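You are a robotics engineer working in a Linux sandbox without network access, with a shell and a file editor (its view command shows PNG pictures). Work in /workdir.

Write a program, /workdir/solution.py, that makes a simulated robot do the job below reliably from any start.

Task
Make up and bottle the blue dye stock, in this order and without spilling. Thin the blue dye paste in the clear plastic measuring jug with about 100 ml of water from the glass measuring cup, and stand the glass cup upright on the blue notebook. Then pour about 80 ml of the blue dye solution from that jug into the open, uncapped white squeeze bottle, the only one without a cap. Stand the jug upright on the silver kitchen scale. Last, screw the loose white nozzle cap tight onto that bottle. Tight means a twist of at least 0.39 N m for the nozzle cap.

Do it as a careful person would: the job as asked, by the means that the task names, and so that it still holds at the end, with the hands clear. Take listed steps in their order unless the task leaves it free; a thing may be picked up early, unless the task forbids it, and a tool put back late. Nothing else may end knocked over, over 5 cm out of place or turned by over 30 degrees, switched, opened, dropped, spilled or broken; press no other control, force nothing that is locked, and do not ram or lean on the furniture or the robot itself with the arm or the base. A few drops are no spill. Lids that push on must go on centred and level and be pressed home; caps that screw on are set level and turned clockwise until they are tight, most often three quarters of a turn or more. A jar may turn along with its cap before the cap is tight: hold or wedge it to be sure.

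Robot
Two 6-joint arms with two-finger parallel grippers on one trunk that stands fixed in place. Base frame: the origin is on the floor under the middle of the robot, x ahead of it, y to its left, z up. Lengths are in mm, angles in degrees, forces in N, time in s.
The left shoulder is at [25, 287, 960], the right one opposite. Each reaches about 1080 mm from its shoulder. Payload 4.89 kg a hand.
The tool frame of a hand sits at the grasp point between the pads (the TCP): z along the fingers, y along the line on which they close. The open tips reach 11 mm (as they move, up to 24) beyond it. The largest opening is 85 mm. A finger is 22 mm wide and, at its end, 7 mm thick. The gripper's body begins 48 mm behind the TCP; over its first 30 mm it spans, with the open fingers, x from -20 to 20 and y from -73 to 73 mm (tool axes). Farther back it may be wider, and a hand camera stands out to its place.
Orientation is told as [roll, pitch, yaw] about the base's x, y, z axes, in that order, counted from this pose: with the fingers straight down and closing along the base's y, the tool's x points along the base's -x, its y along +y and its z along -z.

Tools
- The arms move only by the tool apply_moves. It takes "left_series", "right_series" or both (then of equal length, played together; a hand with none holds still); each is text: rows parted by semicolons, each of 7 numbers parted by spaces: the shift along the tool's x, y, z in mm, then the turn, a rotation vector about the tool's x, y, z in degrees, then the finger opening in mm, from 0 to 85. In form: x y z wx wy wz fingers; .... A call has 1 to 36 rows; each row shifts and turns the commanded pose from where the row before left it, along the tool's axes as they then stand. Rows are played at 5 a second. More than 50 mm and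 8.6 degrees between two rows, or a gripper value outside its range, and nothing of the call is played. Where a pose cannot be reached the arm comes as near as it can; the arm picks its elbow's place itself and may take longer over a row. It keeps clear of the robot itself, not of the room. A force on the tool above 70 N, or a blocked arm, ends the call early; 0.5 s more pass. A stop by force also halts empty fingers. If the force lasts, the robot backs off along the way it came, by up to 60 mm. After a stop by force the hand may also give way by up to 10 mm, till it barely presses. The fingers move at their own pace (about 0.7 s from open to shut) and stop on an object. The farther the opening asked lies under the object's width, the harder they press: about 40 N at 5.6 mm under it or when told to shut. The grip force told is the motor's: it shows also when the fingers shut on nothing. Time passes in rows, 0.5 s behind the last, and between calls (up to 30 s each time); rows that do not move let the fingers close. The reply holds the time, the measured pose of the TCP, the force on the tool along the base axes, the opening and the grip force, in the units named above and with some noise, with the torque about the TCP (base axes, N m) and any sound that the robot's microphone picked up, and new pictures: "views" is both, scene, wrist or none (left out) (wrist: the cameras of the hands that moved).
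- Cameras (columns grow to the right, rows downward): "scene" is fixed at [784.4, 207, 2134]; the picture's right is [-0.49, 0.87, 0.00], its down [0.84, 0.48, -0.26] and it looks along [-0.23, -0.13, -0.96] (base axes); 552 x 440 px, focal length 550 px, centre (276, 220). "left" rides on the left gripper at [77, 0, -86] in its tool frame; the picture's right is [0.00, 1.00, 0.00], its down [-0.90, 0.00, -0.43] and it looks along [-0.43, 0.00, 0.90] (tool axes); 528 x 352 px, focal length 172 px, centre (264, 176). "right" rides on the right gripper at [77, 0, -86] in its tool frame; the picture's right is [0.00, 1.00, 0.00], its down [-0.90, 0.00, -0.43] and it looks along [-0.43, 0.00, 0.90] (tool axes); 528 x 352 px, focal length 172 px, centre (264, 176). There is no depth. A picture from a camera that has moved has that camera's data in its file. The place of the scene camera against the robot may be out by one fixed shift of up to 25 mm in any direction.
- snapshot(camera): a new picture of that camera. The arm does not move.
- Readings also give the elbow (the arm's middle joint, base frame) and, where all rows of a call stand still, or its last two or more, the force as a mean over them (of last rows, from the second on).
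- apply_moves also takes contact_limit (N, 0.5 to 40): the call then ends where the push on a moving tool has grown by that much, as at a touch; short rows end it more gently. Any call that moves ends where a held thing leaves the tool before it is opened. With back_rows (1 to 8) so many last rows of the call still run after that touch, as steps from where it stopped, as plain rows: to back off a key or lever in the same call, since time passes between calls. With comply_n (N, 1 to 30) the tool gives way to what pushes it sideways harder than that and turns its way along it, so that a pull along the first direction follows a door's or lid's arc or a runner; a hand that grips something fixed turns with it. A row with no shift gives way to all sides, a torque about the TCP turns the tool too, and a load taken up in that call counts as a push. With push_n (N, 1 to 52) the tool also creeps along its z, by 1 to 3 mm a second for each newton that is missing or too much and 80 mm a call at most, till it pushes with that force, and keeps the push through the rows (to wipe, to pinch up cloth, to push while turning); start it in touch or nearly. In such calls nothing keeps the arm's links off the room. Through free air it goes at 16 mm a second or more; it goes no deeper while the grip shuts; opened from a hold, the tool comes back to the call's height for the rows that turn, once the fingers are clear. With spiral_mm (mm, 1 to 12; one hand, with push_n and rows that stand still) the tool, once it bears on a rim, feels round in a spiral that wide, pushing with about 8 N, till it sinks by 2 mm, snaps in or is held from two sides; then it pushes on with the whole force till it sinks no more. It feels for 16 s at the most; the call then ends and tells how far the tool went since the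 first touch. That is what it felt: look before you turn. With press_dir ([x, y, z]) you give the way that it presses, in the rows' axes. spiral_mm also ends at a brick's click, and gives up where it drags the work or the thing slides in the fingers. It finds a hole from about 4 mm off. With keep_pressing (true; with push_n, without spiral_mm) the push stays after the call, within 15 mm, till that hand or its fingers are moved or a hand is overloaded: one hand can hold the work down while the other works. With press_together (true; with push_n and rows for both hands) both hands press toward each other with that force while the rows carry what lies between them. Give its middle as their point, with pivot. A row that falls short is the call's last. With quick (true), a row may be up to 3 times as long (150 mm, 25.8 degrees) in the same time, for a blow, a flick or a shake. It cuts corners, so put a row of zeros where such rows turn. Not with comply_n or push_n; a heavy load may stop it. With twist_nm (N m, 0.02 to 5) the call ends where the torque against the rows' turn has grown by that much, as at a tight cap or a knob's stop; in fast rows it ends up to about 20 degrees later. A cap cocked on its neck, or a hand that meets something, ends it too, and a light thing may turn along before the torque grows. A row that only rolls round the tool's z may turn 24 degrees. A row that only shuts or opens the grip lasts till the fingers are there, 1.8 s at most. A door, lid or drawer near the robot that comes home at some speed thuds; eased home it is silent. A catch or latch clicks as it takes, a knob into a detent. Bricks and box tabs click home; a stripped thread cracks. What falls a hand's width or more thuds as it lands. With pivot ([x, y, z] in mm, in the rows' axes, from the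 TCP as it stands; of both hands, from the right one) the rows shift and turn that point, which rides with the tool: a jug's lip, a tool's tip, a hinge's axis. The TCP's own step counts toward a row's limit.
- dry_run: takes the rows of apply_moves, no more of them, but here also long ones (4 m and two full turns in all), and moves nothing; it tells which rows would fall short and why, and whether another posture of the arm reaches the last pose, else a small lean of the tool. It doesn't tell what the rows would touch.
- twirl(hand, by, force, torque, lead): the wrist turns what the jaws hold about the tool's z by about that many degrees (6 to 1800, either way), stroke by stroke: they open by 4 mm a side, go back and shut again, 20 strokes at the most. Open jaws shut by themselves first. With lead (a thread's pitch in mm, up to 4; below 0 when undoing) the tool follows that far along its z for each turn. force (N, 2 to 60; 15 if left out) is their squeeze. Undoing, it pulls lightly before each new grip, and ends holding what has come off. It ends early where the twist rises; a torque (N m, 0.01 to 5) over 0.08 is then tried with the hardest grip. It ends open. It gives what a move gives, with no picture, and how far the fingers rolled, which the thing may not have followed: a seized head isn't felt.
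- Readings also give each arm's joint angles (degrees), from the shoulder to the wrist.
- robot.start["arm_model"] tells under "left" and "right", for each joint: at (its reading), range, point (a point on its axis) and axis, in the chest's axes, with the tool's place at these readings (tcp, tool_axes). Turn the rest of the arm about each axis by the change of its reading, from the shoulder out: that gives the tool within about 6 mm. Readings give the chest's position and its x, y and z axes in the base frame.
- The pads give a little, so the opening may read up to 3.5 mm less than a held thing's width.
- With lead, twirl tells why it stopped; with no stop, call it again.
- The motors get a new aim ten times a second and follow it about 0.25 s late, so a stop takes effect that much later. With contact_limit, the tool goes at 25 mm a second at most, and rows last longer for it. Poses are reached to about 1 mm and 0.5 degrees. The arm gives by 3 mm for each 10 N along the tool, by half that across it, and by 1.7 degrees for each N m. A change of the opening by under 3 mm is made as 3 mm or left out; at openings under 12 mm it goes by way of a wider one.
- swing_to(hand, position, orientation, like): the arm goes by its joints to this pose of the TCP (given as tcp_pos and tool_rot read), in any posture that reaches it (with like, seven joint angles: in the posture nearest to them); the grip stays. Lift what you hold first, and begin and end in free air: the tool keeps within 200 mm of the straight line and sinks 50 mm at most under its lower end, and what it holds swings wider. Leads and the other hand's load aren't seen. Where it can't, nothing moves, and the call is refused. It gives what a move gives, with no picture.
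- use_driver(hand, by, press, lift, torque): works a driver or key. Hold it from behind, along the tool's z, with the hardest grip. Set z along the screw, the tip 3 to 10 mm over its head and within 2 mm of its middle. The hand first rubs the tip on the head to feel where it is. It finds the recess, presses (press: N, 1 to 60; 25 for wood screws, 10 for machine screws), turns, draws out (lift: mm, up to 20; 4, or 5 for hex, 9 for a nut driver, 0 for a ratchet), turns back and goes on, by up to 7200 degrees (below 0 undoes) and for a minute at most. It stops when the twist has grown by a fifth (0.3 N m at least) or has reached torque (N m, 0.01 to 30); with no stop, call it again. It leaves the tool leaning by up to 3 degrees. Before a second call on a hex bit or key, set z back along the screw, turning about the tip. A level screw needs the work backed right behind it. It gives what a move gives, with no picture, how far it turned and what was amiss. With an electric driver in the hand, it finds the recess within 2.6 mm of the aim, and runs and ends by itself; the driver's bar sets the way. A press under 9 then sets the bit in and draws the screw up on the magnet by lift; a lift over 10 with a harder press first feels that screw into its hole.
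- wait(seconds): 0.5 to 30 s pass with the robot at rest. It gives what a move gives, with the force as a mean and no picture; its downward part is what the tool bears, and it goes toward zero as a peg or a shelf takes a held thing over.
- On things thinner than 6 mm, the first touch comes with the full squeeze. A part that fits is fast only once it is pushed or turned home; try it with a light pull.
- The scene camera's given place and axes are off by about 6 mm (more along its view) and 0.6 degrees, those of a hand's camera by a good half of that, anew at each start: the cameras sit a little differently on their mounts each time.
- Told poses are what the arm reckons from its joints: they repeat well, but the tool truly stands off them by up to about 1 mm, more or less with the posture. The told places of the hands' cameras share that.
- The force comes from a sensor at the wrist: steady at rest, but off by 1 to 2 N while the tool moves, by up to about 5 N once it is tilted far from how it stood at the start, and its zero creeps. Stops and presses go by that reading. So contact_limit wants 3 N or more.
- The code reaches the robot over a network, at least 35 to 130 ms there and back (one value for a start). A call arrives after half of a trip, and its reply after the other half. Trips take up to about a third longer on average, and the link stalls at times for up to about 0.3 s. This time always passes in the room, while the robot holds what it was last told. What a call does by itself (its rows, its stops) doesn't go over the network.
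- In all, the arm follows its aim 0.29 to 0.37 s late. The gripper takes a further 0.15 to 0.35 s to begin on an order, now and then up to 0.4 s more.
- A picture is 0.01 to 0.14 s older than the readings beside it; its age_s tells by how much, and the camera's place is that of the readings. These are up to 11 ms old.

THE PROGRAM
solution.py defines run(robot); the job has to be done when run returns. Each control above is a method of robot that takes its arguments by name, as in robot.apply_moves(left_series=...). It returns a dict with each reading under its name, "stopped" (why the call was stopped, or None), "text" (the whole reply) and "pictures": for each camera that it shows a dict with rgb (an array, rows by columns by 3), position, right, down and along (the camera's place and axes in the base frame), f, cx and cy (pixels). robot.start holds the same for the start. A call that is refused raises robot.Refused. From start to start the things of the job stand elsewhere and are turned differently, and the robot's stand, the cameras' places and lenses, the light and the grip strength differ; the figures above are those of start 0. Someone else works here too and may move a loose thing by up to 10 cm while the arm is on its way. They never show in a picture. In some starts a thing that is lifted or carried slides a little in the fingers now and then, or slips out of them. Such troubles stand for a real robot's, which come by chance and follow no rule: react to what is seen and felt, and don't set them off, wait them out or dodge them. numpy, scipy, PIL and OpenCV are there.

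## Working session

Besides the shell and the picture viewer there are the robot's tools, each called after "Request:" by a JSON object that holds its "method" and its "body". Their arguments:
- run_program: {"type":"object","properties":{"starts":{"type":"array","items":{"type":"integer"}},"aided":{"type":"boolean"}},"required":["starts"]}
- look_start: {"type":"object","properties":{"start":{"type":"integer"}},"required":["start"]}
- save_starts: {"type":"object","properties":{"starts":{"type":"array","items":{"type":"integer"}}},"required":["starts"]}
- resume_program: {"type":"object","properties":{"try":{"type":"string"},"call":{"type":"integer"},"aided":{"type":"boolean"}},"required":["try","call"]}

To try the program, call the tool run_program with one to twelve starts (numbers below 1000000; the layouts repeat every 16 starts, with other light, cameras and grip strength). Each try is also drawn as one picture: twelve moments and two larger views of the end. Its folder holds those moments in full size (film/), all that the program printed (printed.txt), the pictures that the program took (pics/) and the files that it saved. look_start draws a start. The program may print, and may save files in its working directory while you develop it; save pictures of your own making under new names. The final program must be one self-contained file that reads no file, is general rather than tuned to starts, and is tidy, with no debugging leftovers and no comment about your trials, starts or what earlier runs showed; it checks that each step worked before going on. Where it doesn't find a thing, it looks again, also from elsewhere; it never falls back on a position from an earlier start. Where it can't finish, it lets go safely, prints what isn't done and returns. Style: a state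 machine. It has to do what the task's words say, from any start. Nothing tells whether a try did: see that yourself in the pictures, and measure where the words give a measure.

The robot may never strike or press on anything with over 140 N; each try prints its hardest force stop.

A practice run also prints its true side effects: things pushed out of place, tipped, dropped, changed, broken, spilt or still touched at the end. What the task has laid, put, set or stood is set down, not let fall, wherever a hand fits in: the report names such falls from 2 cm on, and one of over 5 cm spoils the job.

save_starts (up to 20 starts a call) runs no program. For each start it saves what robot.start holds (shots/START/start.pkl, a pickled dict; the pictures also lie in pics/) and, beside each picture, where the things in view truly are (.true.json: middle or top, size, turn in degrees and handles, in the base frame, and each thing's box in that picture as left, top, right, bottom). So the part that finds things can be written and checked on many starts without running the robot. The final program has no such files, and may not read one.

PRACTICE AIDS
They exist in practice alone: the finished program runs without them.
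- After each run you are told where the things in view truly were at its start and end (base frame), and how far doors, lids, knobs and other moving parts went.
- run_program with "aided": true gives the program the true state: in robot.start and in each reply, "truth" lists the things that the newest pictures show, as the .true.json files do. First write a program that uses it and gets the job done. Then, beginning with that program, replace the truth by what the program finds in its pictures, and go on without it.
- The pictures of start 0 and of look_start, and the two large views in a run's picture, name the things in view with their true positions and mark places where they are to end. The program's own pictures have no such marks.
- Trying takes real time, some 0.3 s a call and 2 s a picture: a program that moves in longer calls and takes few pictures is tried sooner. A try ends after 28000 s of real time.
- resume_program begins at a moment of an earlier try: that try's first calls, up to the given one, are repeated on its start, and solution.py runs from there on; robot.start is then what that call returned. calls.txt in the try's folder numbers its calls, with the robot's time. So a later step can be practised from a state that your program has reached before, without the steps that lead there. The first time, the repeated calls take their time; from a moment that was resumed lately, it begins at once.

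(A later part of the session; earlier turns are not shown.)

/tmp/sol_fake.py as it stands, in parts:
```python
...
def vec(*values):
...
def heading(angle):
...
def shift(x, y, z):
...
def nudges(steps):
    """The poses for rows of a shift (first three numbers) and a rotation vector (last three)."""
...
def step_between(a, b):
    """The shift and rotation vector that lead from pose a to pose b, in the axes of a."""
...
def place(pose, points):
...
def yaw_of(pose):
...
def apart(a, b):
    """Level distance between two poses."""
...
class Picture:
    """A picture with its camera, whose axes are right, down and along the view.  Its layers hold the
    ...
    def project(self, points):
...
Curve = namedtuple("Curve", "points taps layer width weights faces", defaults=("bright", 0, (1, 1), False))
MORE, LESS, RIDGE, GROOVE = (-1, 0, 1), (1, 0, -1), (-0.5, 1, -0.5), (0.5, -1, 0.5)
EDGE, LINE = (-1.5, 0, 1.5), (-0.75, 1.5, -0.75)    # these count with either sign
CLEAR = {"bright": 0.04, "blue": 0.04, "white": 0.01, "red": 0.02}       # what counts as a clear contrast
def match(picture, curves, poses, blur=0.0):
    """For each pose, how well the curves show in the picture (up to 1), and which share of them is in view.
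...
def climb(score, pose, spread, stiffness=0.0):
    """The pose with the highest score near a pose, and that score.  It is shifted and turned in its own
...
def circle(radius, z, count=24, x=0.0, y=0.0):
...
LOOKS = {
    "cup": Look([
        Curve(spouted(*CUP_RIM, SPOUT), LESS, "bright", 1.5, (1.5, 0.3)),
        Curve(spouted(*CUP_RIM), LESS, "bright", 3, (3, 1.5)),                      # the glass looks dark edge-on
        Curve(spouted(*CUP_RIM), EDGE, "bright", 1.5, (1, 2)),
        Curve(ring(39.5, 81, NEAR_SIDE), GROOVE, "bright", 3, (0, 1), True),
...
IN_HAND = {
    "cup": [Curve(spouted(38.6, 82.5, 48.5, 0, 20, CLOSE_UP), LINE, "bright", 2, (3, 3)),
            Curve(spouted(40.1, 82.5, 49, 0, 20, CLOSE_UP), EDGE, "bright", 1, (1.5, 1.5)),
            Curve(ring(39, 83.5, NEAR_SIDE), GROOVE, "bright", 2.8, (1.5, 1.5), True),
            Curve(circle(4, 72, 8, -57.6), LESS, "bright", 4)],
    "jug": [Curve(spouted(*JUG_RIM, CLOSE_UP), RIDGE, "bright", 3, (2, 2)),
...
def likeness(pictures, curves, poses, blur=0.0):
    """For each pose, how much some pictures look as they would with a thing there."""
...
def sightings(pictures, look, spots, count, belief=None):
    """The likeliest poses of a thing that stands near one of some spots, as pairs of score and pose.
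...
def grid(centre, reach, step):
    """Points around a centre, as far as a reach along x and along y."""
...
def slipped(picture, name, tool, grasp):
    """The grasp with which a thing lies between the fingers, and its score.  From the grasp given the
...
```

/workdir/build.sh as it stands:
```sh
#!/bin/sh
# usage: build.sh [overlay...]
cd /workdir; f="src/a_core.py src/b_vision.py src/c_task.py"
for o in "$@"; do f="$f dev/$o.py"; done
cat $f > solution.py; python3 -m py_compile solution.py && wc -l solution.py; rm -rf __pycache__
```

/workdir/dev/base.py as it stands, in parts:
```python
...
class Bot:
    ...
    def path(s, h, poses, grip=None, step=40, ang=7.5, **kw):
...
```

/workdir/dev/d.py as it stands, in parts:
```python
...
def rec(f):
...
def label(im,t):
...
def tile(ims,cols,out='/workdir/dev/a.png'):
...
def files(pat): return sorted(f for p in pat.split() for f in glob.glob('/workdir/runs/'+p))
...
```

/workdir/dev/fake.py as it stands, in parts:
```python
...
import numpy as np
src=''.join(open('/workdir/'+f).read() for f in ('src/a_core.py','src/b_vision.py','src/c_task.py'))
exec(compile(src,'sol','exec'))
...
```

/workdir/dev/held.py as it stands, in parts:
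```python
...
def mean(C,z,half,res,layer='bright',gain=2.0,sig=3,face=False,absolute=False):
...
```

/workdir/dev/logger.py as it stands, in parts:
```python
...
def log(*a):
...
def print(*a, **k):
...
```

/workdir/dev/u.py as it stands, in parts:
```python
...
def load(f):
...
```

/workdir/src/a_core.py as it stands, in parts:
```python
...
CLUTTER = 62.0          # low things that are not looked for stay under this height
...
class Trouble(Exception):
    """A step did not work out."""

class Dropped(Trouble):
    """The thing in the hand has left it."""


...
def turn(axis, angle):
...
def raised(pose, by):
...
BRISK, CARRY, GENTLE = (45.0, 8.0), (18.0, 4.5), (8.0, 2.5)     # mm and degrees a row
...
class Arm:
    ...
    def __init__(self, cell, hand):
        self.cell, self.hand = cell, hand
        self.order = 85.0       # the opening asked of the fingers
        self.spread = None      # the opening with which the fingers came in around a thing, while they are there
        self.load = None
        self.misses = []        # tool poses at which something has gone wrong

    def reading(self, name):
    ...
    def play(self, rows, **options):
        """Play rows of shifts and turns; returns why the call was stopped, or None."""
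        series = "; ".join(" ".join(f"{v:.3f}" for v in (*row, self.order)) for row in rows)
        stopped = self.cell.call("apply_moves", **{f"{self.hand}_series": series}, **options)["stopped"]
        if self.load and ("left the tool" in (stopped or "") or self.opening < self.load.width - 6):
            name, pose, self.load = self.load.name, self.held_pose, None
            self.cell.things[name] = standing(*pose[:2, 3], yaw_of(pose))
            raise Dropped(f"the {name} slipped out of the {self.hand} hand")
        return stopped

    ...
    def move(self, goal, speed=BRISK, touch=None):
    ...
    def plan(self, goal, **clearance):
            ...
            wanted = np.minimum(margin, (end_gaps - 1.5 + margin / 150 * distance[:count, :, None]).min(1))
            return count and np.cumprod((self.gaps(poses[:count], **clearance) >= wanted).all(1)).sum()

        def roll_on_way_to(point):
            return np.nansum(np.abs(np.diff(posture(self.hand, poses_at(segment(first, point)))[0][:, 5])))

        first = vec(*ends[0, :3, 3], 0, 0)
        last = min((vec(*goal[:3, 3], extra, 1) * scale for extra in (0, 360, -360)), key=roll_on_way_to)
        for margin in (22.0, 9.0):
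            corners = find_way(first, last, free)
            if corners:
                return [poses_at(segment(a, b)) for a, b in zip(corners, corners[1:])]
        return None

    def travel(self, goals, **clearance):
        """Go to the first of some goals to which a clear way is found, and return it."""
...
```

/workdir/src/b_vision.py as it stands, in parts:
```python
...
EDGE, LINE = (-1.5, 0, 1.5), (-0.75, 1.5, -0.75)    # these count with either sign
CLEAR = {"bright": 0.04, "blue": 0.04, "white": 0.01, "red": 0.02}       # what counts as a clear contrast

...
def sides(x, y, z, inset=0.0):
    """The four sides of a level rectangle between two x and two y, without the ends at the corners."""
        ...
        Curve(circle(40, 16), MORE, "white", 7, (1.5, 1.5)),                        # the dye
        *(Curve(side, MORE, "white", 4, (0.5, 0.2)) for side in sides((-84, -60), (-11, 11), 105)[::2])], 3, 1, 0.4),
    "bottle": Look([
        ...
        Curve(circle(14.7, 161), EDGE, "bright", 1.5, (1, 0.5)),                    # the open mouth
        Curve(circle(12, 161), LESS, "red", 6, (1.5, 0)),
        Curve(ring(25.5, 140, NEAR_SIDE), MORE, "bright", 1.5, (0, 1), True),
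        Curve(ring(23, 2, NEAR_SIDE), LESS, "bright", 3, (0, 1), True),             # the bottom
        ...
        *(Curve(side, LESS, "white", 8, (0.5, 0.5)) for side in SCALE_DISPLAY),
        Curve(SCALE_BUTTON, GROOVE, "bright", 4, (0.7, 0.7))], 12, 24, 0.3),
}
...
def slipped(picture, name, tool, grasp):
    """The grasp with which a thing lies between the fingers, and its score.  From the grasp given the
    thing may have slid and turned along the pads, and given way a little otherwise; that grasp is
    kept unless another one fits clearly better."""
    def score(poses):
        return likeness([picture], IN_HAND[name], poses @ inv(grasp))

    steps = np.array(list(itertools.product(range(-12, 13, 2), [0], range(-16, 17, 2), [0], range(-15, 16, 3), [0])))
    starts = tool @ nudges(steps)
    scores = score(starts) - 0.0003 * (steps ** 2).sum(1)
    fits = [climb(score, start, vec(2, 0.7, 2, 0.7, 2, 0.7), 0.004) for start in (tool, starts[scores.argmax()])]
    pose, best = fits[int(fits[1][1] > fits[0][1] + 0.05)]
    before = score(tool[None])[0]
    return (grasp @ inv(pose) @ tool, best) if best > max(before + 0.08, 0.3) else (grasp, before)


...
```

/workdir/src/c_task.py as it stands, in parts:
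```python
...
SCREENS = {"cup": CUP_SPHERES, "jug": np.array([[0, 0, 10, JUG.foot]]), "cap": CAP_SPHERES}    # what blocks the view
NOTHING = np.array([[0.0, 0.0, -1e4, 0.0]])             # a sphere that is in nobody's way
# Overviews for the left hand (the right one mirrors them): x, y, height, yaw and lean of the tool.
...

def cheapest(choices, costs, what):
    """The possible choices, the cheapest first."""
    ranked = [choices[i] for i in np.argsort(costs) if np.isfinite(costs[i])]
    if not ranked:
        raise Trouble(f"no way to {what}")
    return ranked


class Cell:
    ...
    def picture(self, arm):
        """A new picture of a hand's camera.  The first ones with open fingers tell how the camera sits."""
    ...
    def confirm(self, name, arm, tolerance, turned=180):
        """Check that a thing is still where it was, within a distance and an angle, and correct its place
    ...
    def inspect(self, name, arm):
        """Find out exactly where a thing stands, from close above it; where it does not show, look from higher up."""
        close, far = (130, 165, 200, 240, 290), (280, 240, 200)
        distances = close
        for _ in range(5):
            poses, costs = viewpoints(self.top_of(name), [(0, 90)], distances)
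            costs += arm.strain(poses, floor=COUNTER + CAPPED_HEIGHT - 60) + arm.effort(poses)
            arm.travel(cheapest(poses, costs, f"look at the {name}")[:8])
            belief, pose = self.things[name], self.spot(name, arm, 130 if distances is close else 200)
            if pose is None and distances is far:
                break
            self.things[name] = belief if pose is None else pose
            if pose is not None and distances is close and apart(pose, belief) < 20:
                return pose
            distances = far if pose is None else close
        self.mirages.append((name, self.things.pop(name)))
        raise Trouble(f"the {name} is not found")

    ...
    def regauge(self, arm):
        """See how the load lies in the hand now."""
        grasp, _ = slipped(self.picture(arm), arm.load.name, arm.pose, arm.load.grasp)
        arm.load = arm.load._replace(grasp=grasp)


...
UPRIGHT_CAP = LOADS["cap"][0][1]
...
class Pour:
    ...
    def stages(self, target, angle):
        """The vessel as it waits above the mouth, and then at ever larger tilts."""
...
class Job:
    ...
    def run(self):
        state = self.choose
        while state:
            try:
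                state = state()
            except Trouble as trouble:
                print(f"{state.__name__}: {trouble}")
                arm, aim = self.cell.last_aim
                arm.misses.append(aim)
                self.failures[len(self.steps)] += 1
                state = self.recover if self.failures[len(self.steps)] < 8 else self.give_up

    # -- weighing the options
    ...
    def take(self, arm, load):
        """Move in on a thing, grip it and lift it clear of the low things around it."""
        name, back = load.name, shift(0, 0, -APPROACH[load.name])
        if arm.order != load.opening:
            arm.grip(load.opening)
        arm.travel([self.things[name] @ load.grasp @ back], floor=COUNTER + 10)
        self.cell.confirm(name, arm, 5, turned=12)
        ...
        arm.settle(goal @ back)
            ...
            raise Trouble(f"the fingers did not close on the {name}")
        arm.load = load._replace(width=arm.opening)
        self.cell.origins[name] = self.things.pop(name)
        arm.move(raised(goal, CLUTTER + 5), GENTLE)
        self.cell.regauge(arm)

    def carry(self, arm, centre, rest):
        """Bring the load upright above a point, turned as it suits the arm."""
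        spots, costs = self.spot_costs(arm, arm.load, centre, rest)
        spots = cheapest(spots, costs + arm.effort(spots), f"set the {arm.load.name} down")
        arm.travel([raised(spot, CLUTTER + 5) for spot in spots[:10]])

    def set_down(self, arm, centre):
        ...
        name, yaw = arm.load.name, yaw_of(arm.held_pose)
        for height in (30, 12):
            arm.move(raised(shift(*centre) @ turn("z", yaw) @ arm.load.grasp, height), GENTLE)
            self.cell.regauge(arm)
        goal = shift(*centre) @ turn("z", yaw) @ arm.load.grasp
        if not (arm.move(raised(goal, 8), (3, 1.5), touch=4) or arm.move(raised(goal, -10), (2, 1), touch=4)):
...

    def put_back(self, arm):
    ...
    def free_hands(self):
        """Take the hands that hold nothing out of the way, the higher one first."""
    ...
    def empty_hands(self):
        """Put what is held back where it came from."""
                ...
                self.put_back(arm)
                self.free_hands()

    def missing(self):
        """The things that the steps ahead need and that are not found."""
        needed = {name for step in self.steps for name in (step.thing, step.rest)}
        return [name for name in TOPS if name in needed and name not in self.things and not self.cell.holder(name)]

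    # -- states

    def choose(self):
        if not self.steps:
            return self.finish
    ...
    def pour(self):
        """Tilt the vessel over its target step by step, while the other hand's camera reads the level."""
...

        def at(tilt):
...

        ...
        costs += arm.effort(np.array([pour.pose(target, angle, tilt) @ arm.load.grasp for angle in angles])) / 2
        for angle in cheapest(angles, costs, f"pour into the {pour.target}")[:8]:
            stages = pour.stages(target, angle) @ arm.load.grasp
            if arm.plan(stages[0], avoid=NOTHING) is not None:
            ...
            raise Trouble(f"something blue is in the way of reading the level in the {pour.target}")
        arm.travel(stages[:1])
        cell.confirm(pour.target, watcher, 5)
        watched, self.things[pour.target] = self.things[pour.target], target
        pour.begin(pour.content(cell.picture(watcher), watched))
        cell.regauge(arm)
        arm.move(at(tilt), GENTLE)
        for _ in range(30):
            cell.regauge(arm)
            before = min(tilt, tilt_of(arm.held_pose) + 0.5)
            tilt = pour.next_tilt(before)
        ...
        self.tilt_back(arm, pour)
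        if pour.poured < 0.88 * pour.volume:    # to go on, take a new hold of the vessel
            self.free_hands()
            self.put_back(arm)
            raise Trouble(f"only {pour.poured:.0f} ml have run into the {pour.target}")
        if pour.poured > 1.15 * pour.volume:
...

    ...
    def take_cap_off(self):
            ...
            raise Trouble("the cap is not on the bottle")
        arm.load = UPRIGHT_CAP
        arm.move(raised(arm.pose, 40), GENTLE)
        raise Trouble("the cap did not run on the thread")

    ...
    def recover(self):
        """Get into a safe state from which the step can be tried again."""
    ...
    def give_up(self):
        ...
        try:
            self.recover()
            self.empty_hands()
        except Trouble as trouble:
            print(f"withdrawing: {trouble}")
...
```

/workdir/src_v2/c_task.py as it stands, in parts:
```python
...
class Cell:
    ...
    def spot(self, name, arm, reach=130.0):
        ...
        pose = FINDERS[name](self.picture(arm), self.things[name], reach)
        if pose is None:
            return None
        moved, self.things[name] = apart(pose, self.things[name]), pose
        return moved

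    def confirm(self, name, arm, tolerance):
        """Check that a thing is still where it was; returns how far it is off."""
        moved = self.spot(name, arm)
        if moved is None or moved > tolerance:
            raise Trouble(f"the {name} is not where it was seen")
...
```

```bash
cd /workdir; export OMP_NUM_THREADS=1 OPENBLAS_NUM_THREADS=1; nproc; cat > dev/t6.py <<'E'
import sys; sys.path.insert(0,'/workdir/dev')
from d import *
import time
def wide(picture, name, tool, grasp):
    def score(poses):
        return likeness([picture], IN_HAND[name], poses @ inv(grasp))
    steps = np.array(list(itertools.product(range(-12, 13, 2), [0], range(-16, 45, 2), [0], range(-18, 19, 3), [0])))
    starts = tool @ nudges(steps)
    size = (steps ** 2).sum(1)
    scores = score(starts) - 0.12 * size / (size + 250)
    fits = [climb(score, start, vec(2, 0.7, 2, 0.7, 2, 0.7), 0.004) for start in (tool, starts[scores.argmax()])]
    pose, best = fits[int(fits[1][1] > fits[0][1] + 0.05)]
    before = score(tool[None])[0]
    return (grasp @ inv(pose) @ tool, best) if best > max(before + 0.08, 0.3) else (grasp, before)
def one(f):
    d=rec(f); l=d['loads'][d['cam']]
    if not l: return
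    a=slipped(d['pic'],l[0],d['tools'][d['cam']],l[1]); t=time.process_time(); b=wide(d['pic'],l[0],d['tools'][d['cam']],l[1]); t=time.process_time()-t
    return d['tag'],l[0],a[1],b[1],step_between(l[1],a[0]),step_between(l[1],b[0]),t
if __name__=='__main__':
    from multiprocessing import Pool
    R=[r for r in Pool(4).map(one,files(sys.argv[1])) if r]
    print(len(R),np.mean([r[6] for r in R]))
    for r in R:
        if norm(r[4]-r[5])>2.5 or r[3]<0.3: print(r[0],r[1],'%.2f %.2f'%r[2:4],r[4],r[5])
    for n in IN_HAND: print(n,np.round(np.percentile([r[3] for r in R if r[1]==n],[0,1,5,50])*100))
E
time python3 dev/t6.py '029*/*regauge.pkl 028*/*regauge.pkl'
```

```text
1
712 0.34542940907303354
29:1003:062 jug 0.71 0.81 [ -3.1  -0.3 -19.6   0.8  10.9   0.7] [  4.2   0.3 -30.5  -0.1   2.8  -0.5]
29:1006:029 cup 0.29 0.29 [ 0.  0.  0. -0.  0.  0.] [ 0.  0.  0. -0.  0.  0.]
29:1014:009 cup 0.08 0.44 [ 0.  0.  0.  0.  0. -0.] [  1.9   0.5 -27.5   1.3   0.7  -0.7]
29:1014:022 cup 0.17 0.47 [ 0.  0.  0.  0.  0. -0.] [  1.9   0.2 -33.8   0.6  -0.5  -0.3]
29:1014:023 cup 0.38 0.46 [ 2.3  0.4 -7.9 -0.1  8.9  0.5] [  2.3   0.2 -19.9   0.4  -0.2  -0.6]
cup [29. 35. 37. 44.]
jug [38. 45. 52. 72.]
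cap [51. 52. 53. 62.]
real	3m56.057s
user	7m36.028s
sys	0m11.255s
```

```bash
cd /workdir; export OMP_NUM_THREADS=1 OPENBLAS_NUM_THREADS=1; cat > dev/t7.py <<'E'
import sys; sys.path.insert(0,'/workdir/dev')
from d import *
import re
def one(a):
    f,name,tag=a
    d=rec(f); p=d['pic']; B=d['things'][name]; rng=np.random.default_rng(hash(f)%1000); out=[]
    for _ in range(3):
        F=shift(*rng.uniform(60,110)*heading(rng.uniform(0,360)))@B
        if any(apart(F,T)<60 for n,T in d['things'].items() if n!=name): continue
        s,T=sightings([p],LOOKS[name],grid(F[:3,3],(12,12),LOOKS[name].step),1,F)[0]
        if apart(T,F)<20: out.append(s)
    s,T=sightings([p],LOOKS[name],grid(B[:3,3],(12,12),LOOKS[name].step),1,B)[0]
    return name,tag,s,out,d['tag']
if __name__=='__main__':
    J=[]
    for r in files(sys.argv[1]):
        for l in open(r+'/log.txt'):
            m=re.match(r'  see (\d+) (\S+) (\w+)',l)
            if m and 'survey' not in m[2]: J.append((glob.glob(r+f'/{int(m[1]):03d}_*')[0],m[3],m[2].split('/')[-1]))
    from multiprocessing import Pool
    R=Pool(4).map(one,J)
    for k in sorted({r[:2] for r in R}):
        t=[r[2] for r in R if r[:2]==k]; f=sum([r[3] for r in R if r[:2]==k],[]) or [0]
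        print(k,len(t),'true',np.round(np.percentile(t,[0,5,50])*100),'false',len(f),np.round(np.percentile(f,[50,90,99,100])*100),'least',LOOKS[k[0]].least)
E
time python3 dev/t7.py '029* 028*'
```

```text
('bottle', 'confirm') 66 true [38. 44. 53.] false 166 [13. 20. 27. 32.] least 0.3
('bottle', 'inspect') 75 true [19. 31. 59.] false 200 [ 9. 19. 22. 33.] least 0.3
('cap', 'confirm') 22 true [40. 44. 58.] false 57 [13. 22. 28. 29.] least 0.3
('cap', 'inspect') 22 true [40. 55. 62.] false 49 [11. 17. 23. 23.] least 0.3
('cup', 'confirm') 25 true [43. 43. 54.] false 66 [15. 23. 26. 28.] least 0.35
('cup', 'inspect') 48 true [11. 49. 67.] false 131 [16. 24. 30. 33.] least 0.35
('jug', 'confirm') 80 true [17. 40. 70.] false 231 [14. 21. 24. 25.] least 0.4
('jug', 'inspect') 77 true [61. 64. 70.] false 223 [14. 20. 25. 27.] least 0.4
('notebook', 'confirm') 22 true [84. 85. 88.] false 40 [21. 38. 48. 50.] least 0.5
('scale', 'confirm') 22 true [30. 35. 40.] false 51 [16. 20. 22. 23.] least 0.3
real	1m21.681s
user	2m38.671s
sys	0m1.109s
```

```bash
cd /workdir; export OMP_NUM_THREADS=1 OPENBLAS_NUM_THREADS=1; cat > dev/t8.py <<'E'
import sys; sys.path.insert(0,'/workdir/dev')
from d import *
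import re
J=[]
for r in files('029* 028* 025* 024* 022*'):
    for l in open(r+'/log.txt'):
        m=re.match(r'  see (\d+) (\S+/inspect) bottle',l)
        if m:
            d=rec(glob.glob(r+f'/{int(m[1]):03d}_*')[0]); B=d['things']['bottle']
            s,T=sightings([d['pic']],LOOKS['bottle'],grid(B[:3,3],(6,6),3),1,B)[0]
            J.append((d,T,s,'pour' in m[2]))
J.sort(key=lambda j:j[2])
pickle.dump([(j[0]['shot'],j[0]['pic'].pose,j[0]['tag'],j[0]['truth'].get('bottle') if 'bottle' in j[0]['fresh'] else None,*j[1:]) for j in J],open('/workdir/dev/tops.pk','wb'))
print(len(J),[(j[0]['tag'],round(j[2],2)) for j in J[:20]])
C={'sh white':Curve(circle(25.5, 140), MORE, "white", 3),'sh edge':Curve(circle(25.5, 140), EDGE, "bright", 1.5),'mouth edge':Curve(circle(14.7, 161), EDGE, "bright", 1.5),
'red':Curve(circle(12, 161), LESS, "red", 6),'sh red':Curve(circle(25.5, 140), MORE, "red", 3),'mouth less':Curve(circle(14.7, 161), LESS, "bright", 1.5),'mouth less3':Curve(circle(14.7, 161), LESS, "bright", 2.5),
'rim ridge':Curve(circle(15.8, 161), RIDGE, "bright", 2.5),'bot ridge':Curve(circle(23, 2), RIDGE, "bright", 5),'bot less':Curve(circle(21, 2), LESS, "bright", 4),'bot white':Curve(circle(21, 2), LESS, "white", 8),'bot more':Curve(circle(25, 2), MORE, "bright", 3),
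'in white':Curve(circle(11, 161), LESS, "white", 6),'in bright':Curve(circle(12, 161), LESS, "bright", 4)}
for k,c in C.items():
    v=np.array([match(j[0]['pic'],[c],j[1][None])[0][0] for j in J]); e=np.array([j[3] for j in J])
    print(k.ljust(12),np.round(v[:12]*100).astype(int),'empty',np.round(np.percentile(v[e],[5,50])*100),'full',np.round(np.percentile(v[~e],[5,50])*100))
E
time python3 dev/t8.py
```

```text
121 [('29:1003:043', np.float64(0.19)), ('29:1003:071', np.float64(0.23)), ('29:1003:044', np.float64(0.23)), ('29:1003:072', np.float64(0.3)), ('29:1003:084', np.float64(0.31)), ('29:1003:057', np.float64(0.33)), ('29:1003:064', np.float64(0.34)), ('29:1003:065', np.float64(0.35)), ('24:95:056', np.float64(0.36)), ('29:1003:056', np.float64(0.37)), ('24:86:059', np.float64(0.38)), ('22:65:042', np.float64(0.4)), ('29:1014:062', np.float64(0.4)), ('28:111:042', np.float64(0.41)), ('24:95:064', np.float64(0.42)), ('22:69:076', np.float64(0.44)), ('24:92:080', np.float64(0.44)), ('29:1003:063', np.float64(0.45)), ('22:76:044', np.float64(0.46)), ('24:92:068', np.float64(0.47))]
sh white     [37 65 59 62 69 59 60 59 55 57 68 52] empty [49. 65.] full [48. 61.]
sh edge      [21 37 30 38 42 41 42 46 35 41 73 15] empty [31. 50.] full [43. 60.]
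mouth edge   [29 40 32 42 65 36 45 42 72 49 78 33] empty [35. 63.] full [55. 65.]
red          [ -7 -39 -23 -16 -36  -2  -3   0  -4   5 -41  50] empty [-33.  37.] full [33. 79.]
sh red       [-12 -32 -16  -9   0 -18 -18 -24  -1 -10 -10  41] empty [-18.  25.] full [-29.   4.]
mouth less   [ 27  10   5 -17  69   8  15  19  74  22  81  25] empty [10. 53.] full [50. 71.]
mouth less3  [ 21  15   6 -10  45  13  21  23  78  27  67  15] empty [14. 30.] full [64. 78.]
rim ridge    [29  9 13 -3 63  2 19 22 65 12 77 28] empty [11. 59.] full [35. 59.]
bot ridge    [50 72 36 43 66 55 60 67 73 61 76 47] empty [45. 73.] full [-75. -51.]
bot less     [21 63 42 38 45 36  5 12 61 47 69 32] empty [ 6. 46.] full [ 9. 38.]
bot white    [57 71 65 66 66 59 60 66 66 65 65 63] empty [51. 61.] full [-81. -61.]
bot more     [52 54  5 21 38 49 63 69 19 53 37 29] empty [14. 63.] full [-82. -69.]
in white     [40 62 56 59 69 44 50 55 75 39 72 59] empty [45. 61.] full [-82. -68.]
in bright    [ 5 16 25 18 44 -8 -8 -3 44  3 64  9] empty [-14.  16.] full [71. 76.]
real	0m14.380s
user	0m6.737s
sys	0m7.600s
```

```bash
cd /workdir; export OMP_NUM_THREADS=1 OPENBLAS_NUM_THREADS=1; cat > dev/t9.py <<'E'
import sys; sys.path.insert(0,'/workdir/dev')
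from d import *
J=pickle.load(open('/workdir/dev/tops.pk','rb'))
base=LOOKS['bottle'].curves
def variant(k):
    c=list(base); CLEAR['red']=0.02
    if k>=1: CLEAR['red']=0.1
    if k>=2: c.append(Curve(circle(11,161),EDGE,'white',6,(1,0)))
    if k==3: c.append(Curve(circle(23,2),LINE,'bright',5,(0.7,0)))
    if k==4: c[-1]=Curve(circle(11,161),EDGE,'white',6,(1.5,0)); c[3]=c[3]._replace(weights=(1.2,0))
    return LOOKS['bottle']._replace(curves=c)
def one(a):
    k,i=a; L=variant(k); shot,pose,tag,tr,T,s,e=J[i]; p=Picture(shot,pose); rng=np.random.default_rng(i)
    s,F=sightings([p],L,grid(T[:3,3]+(4,3,0),(12,12),3),1,T)[0]
    fs=[]
    for _ in range(3):
        G=shift(*rng.uniform(50,100)*heading(rng.uniform(0,360)))@T
        fs.append(sightings([p],L,grid(G[:3,3],(12,12),3),1,G)[0][0])
    return s,(norm(F[:2,3]-tr['centre'][:2]) if tr else np.nan),fs
from multiprocessing import Pool
for k in range(5):
    R=Pool(4).map(one,[(k,i) for i in range(len(J))]); s=np.array([r[0] for r in R]); e=np.array([r[1] for r in R])
    print(k,np.round(s[:12]*100).astype(int),'pct',np.round(np.percentile(s,[0,5,50])*100),'err*10',np.nanpercentile(e,[50,90,100])*10,'false',np.round(np.percentile([r[2] for r in R],[50,90,99,100])*100))
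E
time python3 dev/t9.py
```

```text
0 [19 22 23 30 31 33 34 35 37 37 38 40] pct [19. 34. 58.] err*10 [14.  20.4 28.2] false [10. 18. 26. 33.]
1 [20 30 26 32 37 33 35 36 37 36 45 35] pct [20. 35. 52.] err*10 [13.3 19.5 28.1] false [10. 18. 26. 33.]
2 [23 35 30 36 42 34 37 38 42 35 49 37] pct [23. 37. 52.] err*10 [13.1 20.4 28.4] false [10. 18. 26. 33.]
3 [25 38 30 36 44 35 39 41 46 38 52 38] pct [25. 38. 53.] err*10 [12.7 19.9 28.2] false [10. 18. 26. 33.]
4 [25 40 34 40 46 37 40 42 47 37 54 39] pct [25. 40. 54.] err*10 [14.  20.7 30.3] false [10. 18. 26. 33.]
real	1m1.949s
user	1m58.459s
sys	0m2.763s
```

```bash
cd /workdir; cp -r src src_v3; cat > dev/e1.py <<'E'
import sys; sys.path.insert(0,'/workdir/dev'); from ed import Ed
with Ed('src/b_vision.py') as e:
    e('"white": 0.01, "red": 0.02}       #','"white": 0.01, "red": 0.1}        #')
    e('''        Curve(circle(12, 161), LESS, "red", 6, (1.5, 0)),
''','''        Curve(circle(11, 161), EDGE, "white", 6, (1.5, 0)),
        Curve(circle(12, 161), LESS, "red", 6, (1.2, 0)),                           # no red tip
''')
    e('sides((-84, -60), (-11, 11), 105)[::2])], 3, 1, 0.4),','sides((-84, -60), (-11, 11), 105)[::2])], 3, 1, 0.33),')
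    e('(0.7, 0.7))], 12, 24, 0.3),','(0.7, 0.7))], 12, 24, 0.26),')
    e('range(-12, 13, 2), [0], range(-16, 17, 2), [0], range(-15, 16, 3), [0])))\n    starts = tool @ nudges(steps)\n    scores = score(starts) - 0.0003 * (steps ** 2).sum(1)',
      'range(-12, 13, 2), [0], range(-16, 45, 2), [0], range(-18, 19, 3), [0])))\n    starts, sizes = tool @ nudges(steps), (steps ** 2).sum(1)\n    scores = score(starts) - 0.12 * sizes / (sizes + 250)')
with Ed('src/a_core.py') as e:
    e('''class Dropped(Trouble):
    """The thing in the hand has left it."""
''','''class BadHold(Trouble):
    """The step cannot go on with the thing lying in the hand as it does."""
''')
    e('raise Dropped(f"the {name} slipped','raise Trouble(f"the {name} slipped')
    e('''        self.load = None
        self.misses''','''        self.load = None
        self.gripped = None     # the load's grasp before it could slide
        self.misses''')
    e('for margin in (22.0, 9.0):','for margin in (34.0, 20.0, 9.0) if self.load else (22.0, 9.0):      # a load may slide on the way')
with Ed('src/c_task.py') as e:
    e('''            self.things[name] = belief if pose is None else pose
            if pose is not None and distances is close and apart(pose, belief) < 20:
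                return pose
            distances = far if pose is None else close
''','''            if pose is None:
                arm.misses.append(arm.pose)
                distances = far
                continue
            self.things[name] = pose
            if distances is close and apart(pose, belief) < 20:
                return pose
            distances = close
''')
    e('''        """See how the load lies in the hand now."""
        grasp, _ = slipped(self.picture(arm), arm.load.name, arm.pose, arm.load.grasp)
        arm.load = arm.load._replace(grasp=grasp)
''','''        """See how the load lies in the hand now; returns whether it was recognised."""
        grasp, score = slipped(self.picture(arm), arm.load.name, arm.pose, arm.load.grasp)
        arm.load = arm.load._replace(grasp=grasp)
        return score > 0.2

    def check_hold(self, arm):
        """Make sure that the load is still safe between the fingers."""
        if not self.regauge(arm) or norm(step_between(arm.gripped, arm.load.grasp)[:3]) > SLIDE:
            raise BadHold(f"the {arm.load.name} has slid in the {arm.hand} hand")
''')
    e('''NOTHING = np.array''','''SLIDE = 14.0                                            # a load that has slid so far is gripped anew
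NOTHING = np.array''')
    e('''                state = self.recover if self.failures[len(self.steps)] < 8 else self.give_up
''','''                failures = self.failures[len(self.steps)]
                if failures >= 12:
                    state = self.give_up
                else:
                    state = self.start_over if isinstance(trouble, BadHold) or failures % 3 == 0 else self.recover
''')
    e('''        arm.load = load._replace(width=arm.opening)
''','''        arm.load, arm.gripped = load._replace(width=arm.opening), load.grasp
''')
    e('''        arm.move(raised(goal, CLUTTER + 5), GENTLE)
        self.cell.regauge(arm)
''','''        arm.move(raised(goal, CLUTTER + 5), GENTLE)
        self.cell.check_hold(arm)
''')
    e('''        """Bring the load upright above a point, turned as it suits the arm."""
''','''        """Bring the load upright above a point, turned as it suits the arm."""
        self.cell.regauge(arm)
''')
    e('''        for height in (30, 12):
            arm.move(raised(shift(*centre) @ turn("z", yaw) @ arm.load.grasp, height), GENTLE)
            self.cell.regauge(arm)
        goal''','''        for height in (35, 12):
            arm.move(raised(shift(*centre) @ turn("z", yaw) @ arm.load.grasp, height), GENTLE, touch=5)
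            self.cell.regauge(arm)
        goal''')
    e('''        for angle in cheapest(angles, costs, f"pour into the {pour.target}")[:8]:
''','''        for angle in cheapest(angles, costs, f"pour into the {pour.target}", BadHold)[:8]:
''')
    e('''def cheapest(choices, costs, what):''','''def cheapest(choices, costs, what, trouble=Trouble):''')
    e('''        raise Trouble(f"no way to {what}")''','''        raise trouble(f"no way to {what}")''')
    e('''        arm.travel(stages[:1])
        cell.confirm(pour.target, watcher, 5)
''','''        cell.check_hold(arm)
        arm.travel(stages[:1])
        cell.check_hold(arm)
        cell.confirm(pour.target, watcher, 5)
''')
    e('''        cell.regauge(arm)
        arm.move(at(tilt), GENTLE)
        for _ in range(30):
            cell.regauge(arm)
''','''        arm.move(at(tilt), GENTLE)
        for _ in range(30):
            cell.check_hold(arm)
''')
    e('''        if pour.poured < 0.88 * pour.volume:    # to go on, take a new hold of the vessel
            self.free_hands()
            self.put_back(arm)
            raise Trouble(f"only''','''        if pour.poured < 0.88 * pour.volume:
            raise BadHold(f"only''')
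    e('''        arm.load = UPRIGHT_CAP
''','''        arm.load, arm.gripped = UPRIGHT_CAP, UPRIGHT_CAP.grasp
''')
    e('''        self.free_hands()
        if self.failures[len(self.steps)] % 3 == 0:
            self.empty_hands()
        elif arm:
            self.carry(arm, self.cell.origins[pour.source][:3, 3], None)
        return self.choose
''','''        self.free_hands()
        if arm:
            self.carry(arm, self.cell.origins[pour.source][:3, 3], None)
        return self.choose

    def start_over(self):
        """Recover, and put back what is held to take it anew."""
        self.recover()
        self.empty_hands()
        return self.choose
''')
    e('''            self.recover()
            self.empty_hands()
        except Trouble as trouble:''','''            self.start_over()
        except Trouble as trouble:''')
E
python3 dev/e1.py; grep -n "Dropped" src/*.py dev/fake.py dev/logger.py; cat dev/fk.sh; cat dev/fake.py | head -120
```

```text
#!/bin/sh
cd /workdir; export OMP_NUM_THREADS=1 OPENBLAS_NUM_THREADS=1
timeout 560 python3 dev/fake.py 'range(0,8)' $1 > /tmp/f1.txt 2>&1 &
timeout 560 python3 dev/fake.py 'range(8,16)' $1 > /tmp/f2.txt 2>&1; wait; cat /tmp/f1.txt /tmp/f2.txt | cut -c1-${2:-230}
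"""kinematic stand-in for the robot: tests planning only. usage: fake.py starts [seed for moved things]"""
import sys, os, pickle, json, copy, io, contextlib, time
import numpy as np
src=''.join(open('/workdir/'+f).read() for f in ('src/a_core.py','src/b_vision.py','src/c_task.py'))
exec(compile(src,'sol','exec'))
open('/tmp/sol_fake.py','w').write(src)
NAMES={'glass measuring cup':'cup','plastic measuring jug':'jug','notebook':'notebook','kitchen scale pan':'scale','squeeze bottle':'bottle'}
def layout(s):
    T={}
    for t in json.load(open(f'/workdir/shots/{s}/pics/000_scene.true.json'))['things']:
        n=NAMES.get(t['name'])
        if not n: continue
        if n=='scale': T[n]=standing(*t['top'][:2],0)
        else: T[n]=standing(*(np.array(t['centre'][:2])+{'cup':12.2,'jug':17.5}.get(n,0)*heading(t['yaw'])[:2]),t['yaw'])
        if n=='jug': off=np.array(t['centre'][:2])-(565,-61)
    T['cap']=standing(*(off+(790,130))); O=[]
    for p in ((902,-31),(917,86),(907,269),(964,171),(978,62)): O+=bottle_posts(standing(*(off+p)),CAPPED_HEIGHT)
    for p in ((802,300),(826,377),(851,479),(829,525)): O.append(post(off+p,21,COUNTER+58))
    return T,O,off
def disturb(T,O,off,rng):
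    R={'cup':50,'jug':58,'bottle':28,'cap':21,'notebook':105,'scale':110}
    n=rng.choice(['cup','jug','bottle','cap'])
    for _ in range(500):
        p=shift(*(rng.uniform(40,100)*heading(rng.uniform(0,360))))@T[n]@turn('z',rng.uniform(-30,30))
        if p[0,3]<off[0]+505+40: continue
        if all(apart(p,T[k])>R[n]+R[k] for k in T if k!=n) and all(norm(p[:2,3]-o[:2])>R[n]+o[2]+3 for o in O):
            T[n]=p; return n
class Fake:
    class Refused(Exception): pass
    def __init__(s,start):
        s.start=pickle.load(open(f'/workdir/shots/{start}/start.pkl','rb')); s.r={k:v for k,v in s.start.items() if k!='pictures'}; s.rows=0; s.calls=0; s.mingap=(99,None)
    def put(s,h,T):
        s.r[h+'_tcp_pos']=T[:3,3]; s.r[h+'_tool_rot']=Rotation.from_matrix((T@inv(DOWN))[:3,:3]).as_euler('xyz',degrees=True)
        s.r[h+'_joint angles']=np.insert(posture(h,T[None])[0][0],2,0)
    def apply_moves(s,contact_limit=None,**kw):
        h='left' if 'left_series' in kw else 'right'; a=s.cell.arms[h]; T=a.pose; stopped=None
        rows=np.array([r.split() for r in kw[h+'_series'].split(';')],float); assert len(rows)<=36
        for r in rows:
            T=T@nudges(r[None,:6])[0]; s.rows+=1
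            if slack(posture(h,T[None])[0])[0]<-3: print('   UNREACHABLE',h,T[:3,3].round(),posture(h,T[None])[0].round())
            if contact_limit and a.load:
                z=(T@inv(a.load.grasp))[2,3]
                if z<(900 if apart(T@inv(a.load.grasp),s.job.cell.origins[a.load.name])<3 else {'cup':913,'jug':918,'cap':1057}[a.load.name]): stopped='touch'; break
        s.calls+=1; s.put(h,T); o=rows[-1,6]
        s.r[h+'_grip_width']=49.7 if o==42 else o if o else a.load.width if a.load else {85:78.5,50:22.8,22:6,58:37.7}[a.spread]
        return dict(s.r,stopped=stopped)
    def snapshot(s,camera): return dict(pictures=s.start['pictures'],stopped=None)
    def wait(s,seconds): return dict(s.r,stopped=None)
    def twirl(s,**kw):
        s.tw=getattr(s,'tw',0)+1; return dict(s.r,**{'fingers rolled':10 if s.tw>3 else 140},stopped='the twist at the wrist rose to the torque asked for' if s.tw>3 else None)
def attempt(start,seed=None,verbose=False):
    T,O,off=layout(start); moved=disturb(T,O,off,np.random.default_rng(seed*16+start)) if seed is not None else None
    def survey(self,views):
        for a in self.arms.values(): self.overview(a,OVERVIEWS[0]+(OVERVIEWS[1] if start==0 else []))
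        self.things.update(T); self.capped=[standing(*(off+p)) for p in ((902,-31),(917,86),(907,269),(964,171))]
    Cell.survey=survey; Cell.spot=lambda self,name,arm,reach=0: self.things[name]; Cell.regauge=lambda self,arm: 0
    G=globals(); G['true_mount']=lambda v: NOMINAL_MOUNT; G['slipped']=lambda p,n,t,g: (g,1)
    r=Fake(start); job=Job(r); r.cell=job.cell; r.job=job; job.water.content=lambda p,t: 27+max(0,165-holds(CUP,max(1,tilt_of(job.cell.holder('cup').held_pose)))); job.dye.content=lambda p,t: max(0,127-holds(JUG,max(1,tilt_of(job.cell.holder('jug').held_pose)))); t=time.process_time()
    if os.path.exists('/workdir/dev/fake_hooks.py'): exec(open('/workdir/dev/fake_hooks.py').read(),globals(),dict(job=job,r=r))
    take=job.take
    def take2(arm,load): print('[',arm.hand[0],load.name,[i for i,(c,l) in enumerate(LOADS[load.name]) if l is load][0],end=']'); take(arm,load)
    job.take=take2
    out=io.StringIO()
    with contextlib.redirect_stdout(out): job.run()
    print(start,seed,moved,moved and T[moved][:2,3].round(),'rows',r.rows,'calls',r.calls,'cpu',round(time.process_time()-t,1),out.getvalue().strip().replace('\n',' | ')[:400],flush=True)
if __name__=='__main__':
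    for seed in (eval(sys.argv[2]) if len(sys.argv)>2 else [None]):
        for s in eval(sys.argv[1]): attempt(s,seed)
```

```bash
cd /workdir; sed -i 's/Cell.regauge=lambda self,arm: 0/Cell.regauge=lambda self,arm: True/' dev/fake.py; ls dev/fake_hooks.py 2>/dev/null; time sh dev/fk.sh; ./build.sh logger; awk 'length>120' src/*.py
```

```text
0 None None None rows 1242 calls 121 cpu 11.2 [ l cup 12][ r jug 0][ l cap 65]done
1 None None None rows 1120 calls 112 cpu 10.3 [ l cup 8][ r jug 0][ l cap 3]done
2 None None None rows 1161 calls 116 cpu 10.9 [ l cup 8][ r jug 6][ l cap 17]done
3 None None None rows 1265 calls 118 cpu 12.9 [ l cup 12][ r jug 6][ l cap 81]done
4 None None None rows 1209 calls 121 cpu 12.1 [ l cup 8][ r jug 6][ l cap 8]done
5 None None None rows 1174 calls 117 cpu 10.8 [ l cup 8][ r jug 6][ l cap 42]done
6 None None None rows 1252 calls 124 cpu 15.2 [ l cup 2][ r jug 6][ l cap 33]done
7 None None None rows 1227 calls 117 cpu 16.4 [ l cup 8][ r jug 0][ l cap 33]done
8 None None None rows 1206 calls 115 cpu 11.3 [ l cup 8][ r jug 0][ l cap 65]done
9 None None None rows 1132 calls 116 cpu 14.0 [ l cup 8][ r jug 0][ l cap 9]done
10 None None None rows 1113 calls 112 cpu 10.6 [ l cup 8][ r jug 0][ l cap 23]done
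11 None None None rows 1157 calls 115 cpu 16.4 [ l cup 8][ r jug 0][ l cap 28]done
12 None None None rows 1204 calls 113 cpu 13.0 [ l cup 4][ r jug 6][ l cap 114]done
13 None None None rows 1194 calls 119 cpu 8.6 [ l cup 8][ r jug 6][ l cap 2]done
14 None None None rows 1142 calls 112 cpu 11.6 [ l cup 8][ r jug 0][ l cap 112]done
15 None None None rows 1151 calls 114 cpu 11.2 [ l cup 8][ r jug 0][ l cap 30]done
1710 solution.py
real	1m41.484s
user	3m17.403s
sys	0m0.841s
```

```bash
cd /workdir; export OMP_NUM_THREADS=1 OPENBLAS_NUM_THREADS=1; python3 dev/lg.py '029_start1001' | head -40; grep -n "see 3[6-9]\|see 4[01]\|PRINT\|take" runs/029_start1011/log.txt
```

```text
##### 029_start1001
 gauge 9 cup 0.49 [0.5 0.3 0.7 0. 0.2 1. ]
 call 30 pour/travel/follow/play (left hand): the held thing left the tool; the commanded pose is now the measured one [] [] [ 723.4 206.5 1056.6] [ 686.2 -222.1 976.8]
PRINT pour: the cup slipped out of the left hand
 gauge 16 cup 0.36 [0. 0. 0. 0. 0. 0.]
 base 22.5
 gauge 22 cup 0.39 [ 0.4 0.8 0.8 -0.6 1.7 1.2]
 gauge 23 cup 0.39 [ 0. 0. -0. -0. 0. 0.]
     30.0:-1(0)
 gauge 25 cup 0.38 [ 0. 0. -0. -0. 0. 0.]
     38.0:0
 gauge 27 cup 0.39 [ 0. 0. -0. -0. 0. 0.]
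     44.0:-1(0)
 gauge 29 cup 0.39 [ 0. 0. -0. -0. 0. 0.]
     49.2:29(27) 53.7:44(46) 58.0:65(66) 62.7:82(85) 65.2:91(93) 66.4:94(96) 67.2:95(97)
 gauge 43 cup 0.39 [ 0. 0. -0. -0. 0. 0.]
 gauge 46 cup 0.47 [ 0.9 -0.5 -1.1 -0.5 0.5 -1.8]
 gauge 51 jug 0.72 [ 0.5 -0.4 -0.9 0.1 1.4 -0.2]
 base 0.0
 gauge 57 jug 0.76 [-2.5 0.3 -2.1 -0.2 1.1 0.3]
     56.0:0 59.3:0 61.4:9(9) 63.8:29(30) 66.4:48(50) 69.2:71(70) 70.3:78(78)
 gauge 72 jug 0.75 [-2.3 -0. -3.3 -0.1 1.9 -0.1]
 see 74 stand/scout/confirm scale 0.40 0.16 err stale
 gauge 75 jug 0.65 [ 1.1 0.2 -2.2 -0.2 3.6 0. ]
 gauge 80 cap 0.65 [ 0. 0. 0. -0. 0. -0.]
 gauge 84 cap 0.64 [ 0. 0. 0. -0. 0. -0.]
 gauge 85 cap 0.66 [0.4 0.1 1.3 0.1 1.1 0.1]
 gauge 86 cap 0.62 [ 0. 0. 0. -0. -0. -0.]
 call 220 seat_cap (left hand):  [] [] [ 743.8 95.7 1084.3] [741.6 95.1 969.9]
 gauge 87 cap 0.63 [ 0. 0. 0. -0. -0. -0.]
  twirl 140.0 2  twirl 140.0 2  twirl 140.0 2 call 239 tighten_cap/twist_cap the twist at the wrist rose to the torque asked for [] [] [ 743.3 95.7 1076.2] [741.9 95.1 970. ]
  twirl 17.0 2PRINT done
end cpu 67.6 calls 246 pics 87
10:  take left cup [12]
11:  see 8 fetch/take/confirm cup  0.51 0.28 err  stale
34:  see 36 stand/inspect cup  0.64 0.64 err  stale
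36:  see 37 fetch/inspect jug  0.72 0.17 err  stale
37:  take right jug [6]
38:  see 38 fetch/take/confirm jug  0.69 0.25 err  stale
39:PRINT fetch: the jug is not where it was seen
42:  see 39 fetch/inspect jug  0.76 0.17 err  stale
43:  take right jug [1]
44:  see 40 fetch/take/confirm jug  0.74 0.21 err  stale
66:  take left cap [81]
67:  see 71 fetch/take/confirm cap  0.66 0.36 err  stale
92:PRINT done
```

```bash
cd /workdir; export OMP_NUM_THREADS=1 OPENBLAS_NUM_THREADS=1; cat > dev/t3.py <<'E'
import sys; sys.path.insert(0,'/workdir/dev')
from d import *
R=sys.argv[1]; name=sys.argv[2]
ims=[]
for n in eval(sys.argv[3]):
    d=rec(files(R+f'/{n:03d}*')[0]); p=d['pic']
    B=d['things'][name]
    s,T=sightings([p],LOOKS[name],grid(B[:3,3],(110,110),LOOKS[name].step),2,B)[0]
    print(n,'eye',p.eye,'belief',B[:3,3],round(yaw_of(B)),'found',T[:3,3],round(yaw_of(T)),'%.2f'%s)
    im=np.ascontiguousarray(d['shot']['rgb'][:,:,::-1]).copy()
    for P,c in ((B,(0,0,255)),(T,(0,255,0))):
        for u,v in p.project(place(P,LOOKS[name].curves[0 if name!='cup' else 1].points)): cv2.circle(im,(int(u),int(v)),1,c,-1)
    ims.append(label(im[:,40:490],str(n)))
tile(ims,min(3,len(ims)))
E
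python3 dev/t3.py 029_start1011 jug '(10,37,38,39,40)'
```

```text
10 eye [ 650.6 -171.5 1148.1] belief [ 649.6 -171.2  900. ] -149 found [ 649.8 -170.6  900. ] -147 0.74
37 eye [ 650.9 -170.3 1147.2] belief [ 649.9 -170.6  900. ] -147 found [ 649.5 -170.2  900. ] -148 0.72
38 eye [ 773.4 -216.8 1108.5] belief [ 649.5 -170.2  900. ] -148 found [ 649.  -169.2  900. ] 160 0.65
39 eye [ 650.4 -169.3 1149.3] belief [ 649.1 -169.3  900. ] 160 found [ 649.5 -170.3  900. ] -149 0.76
40 eye [ 642.3 -175.  1137.1] belief [ 649.6 -170.3  900. ] -149 found [ 649.1 -170.2  900. ] -149 0.74
```

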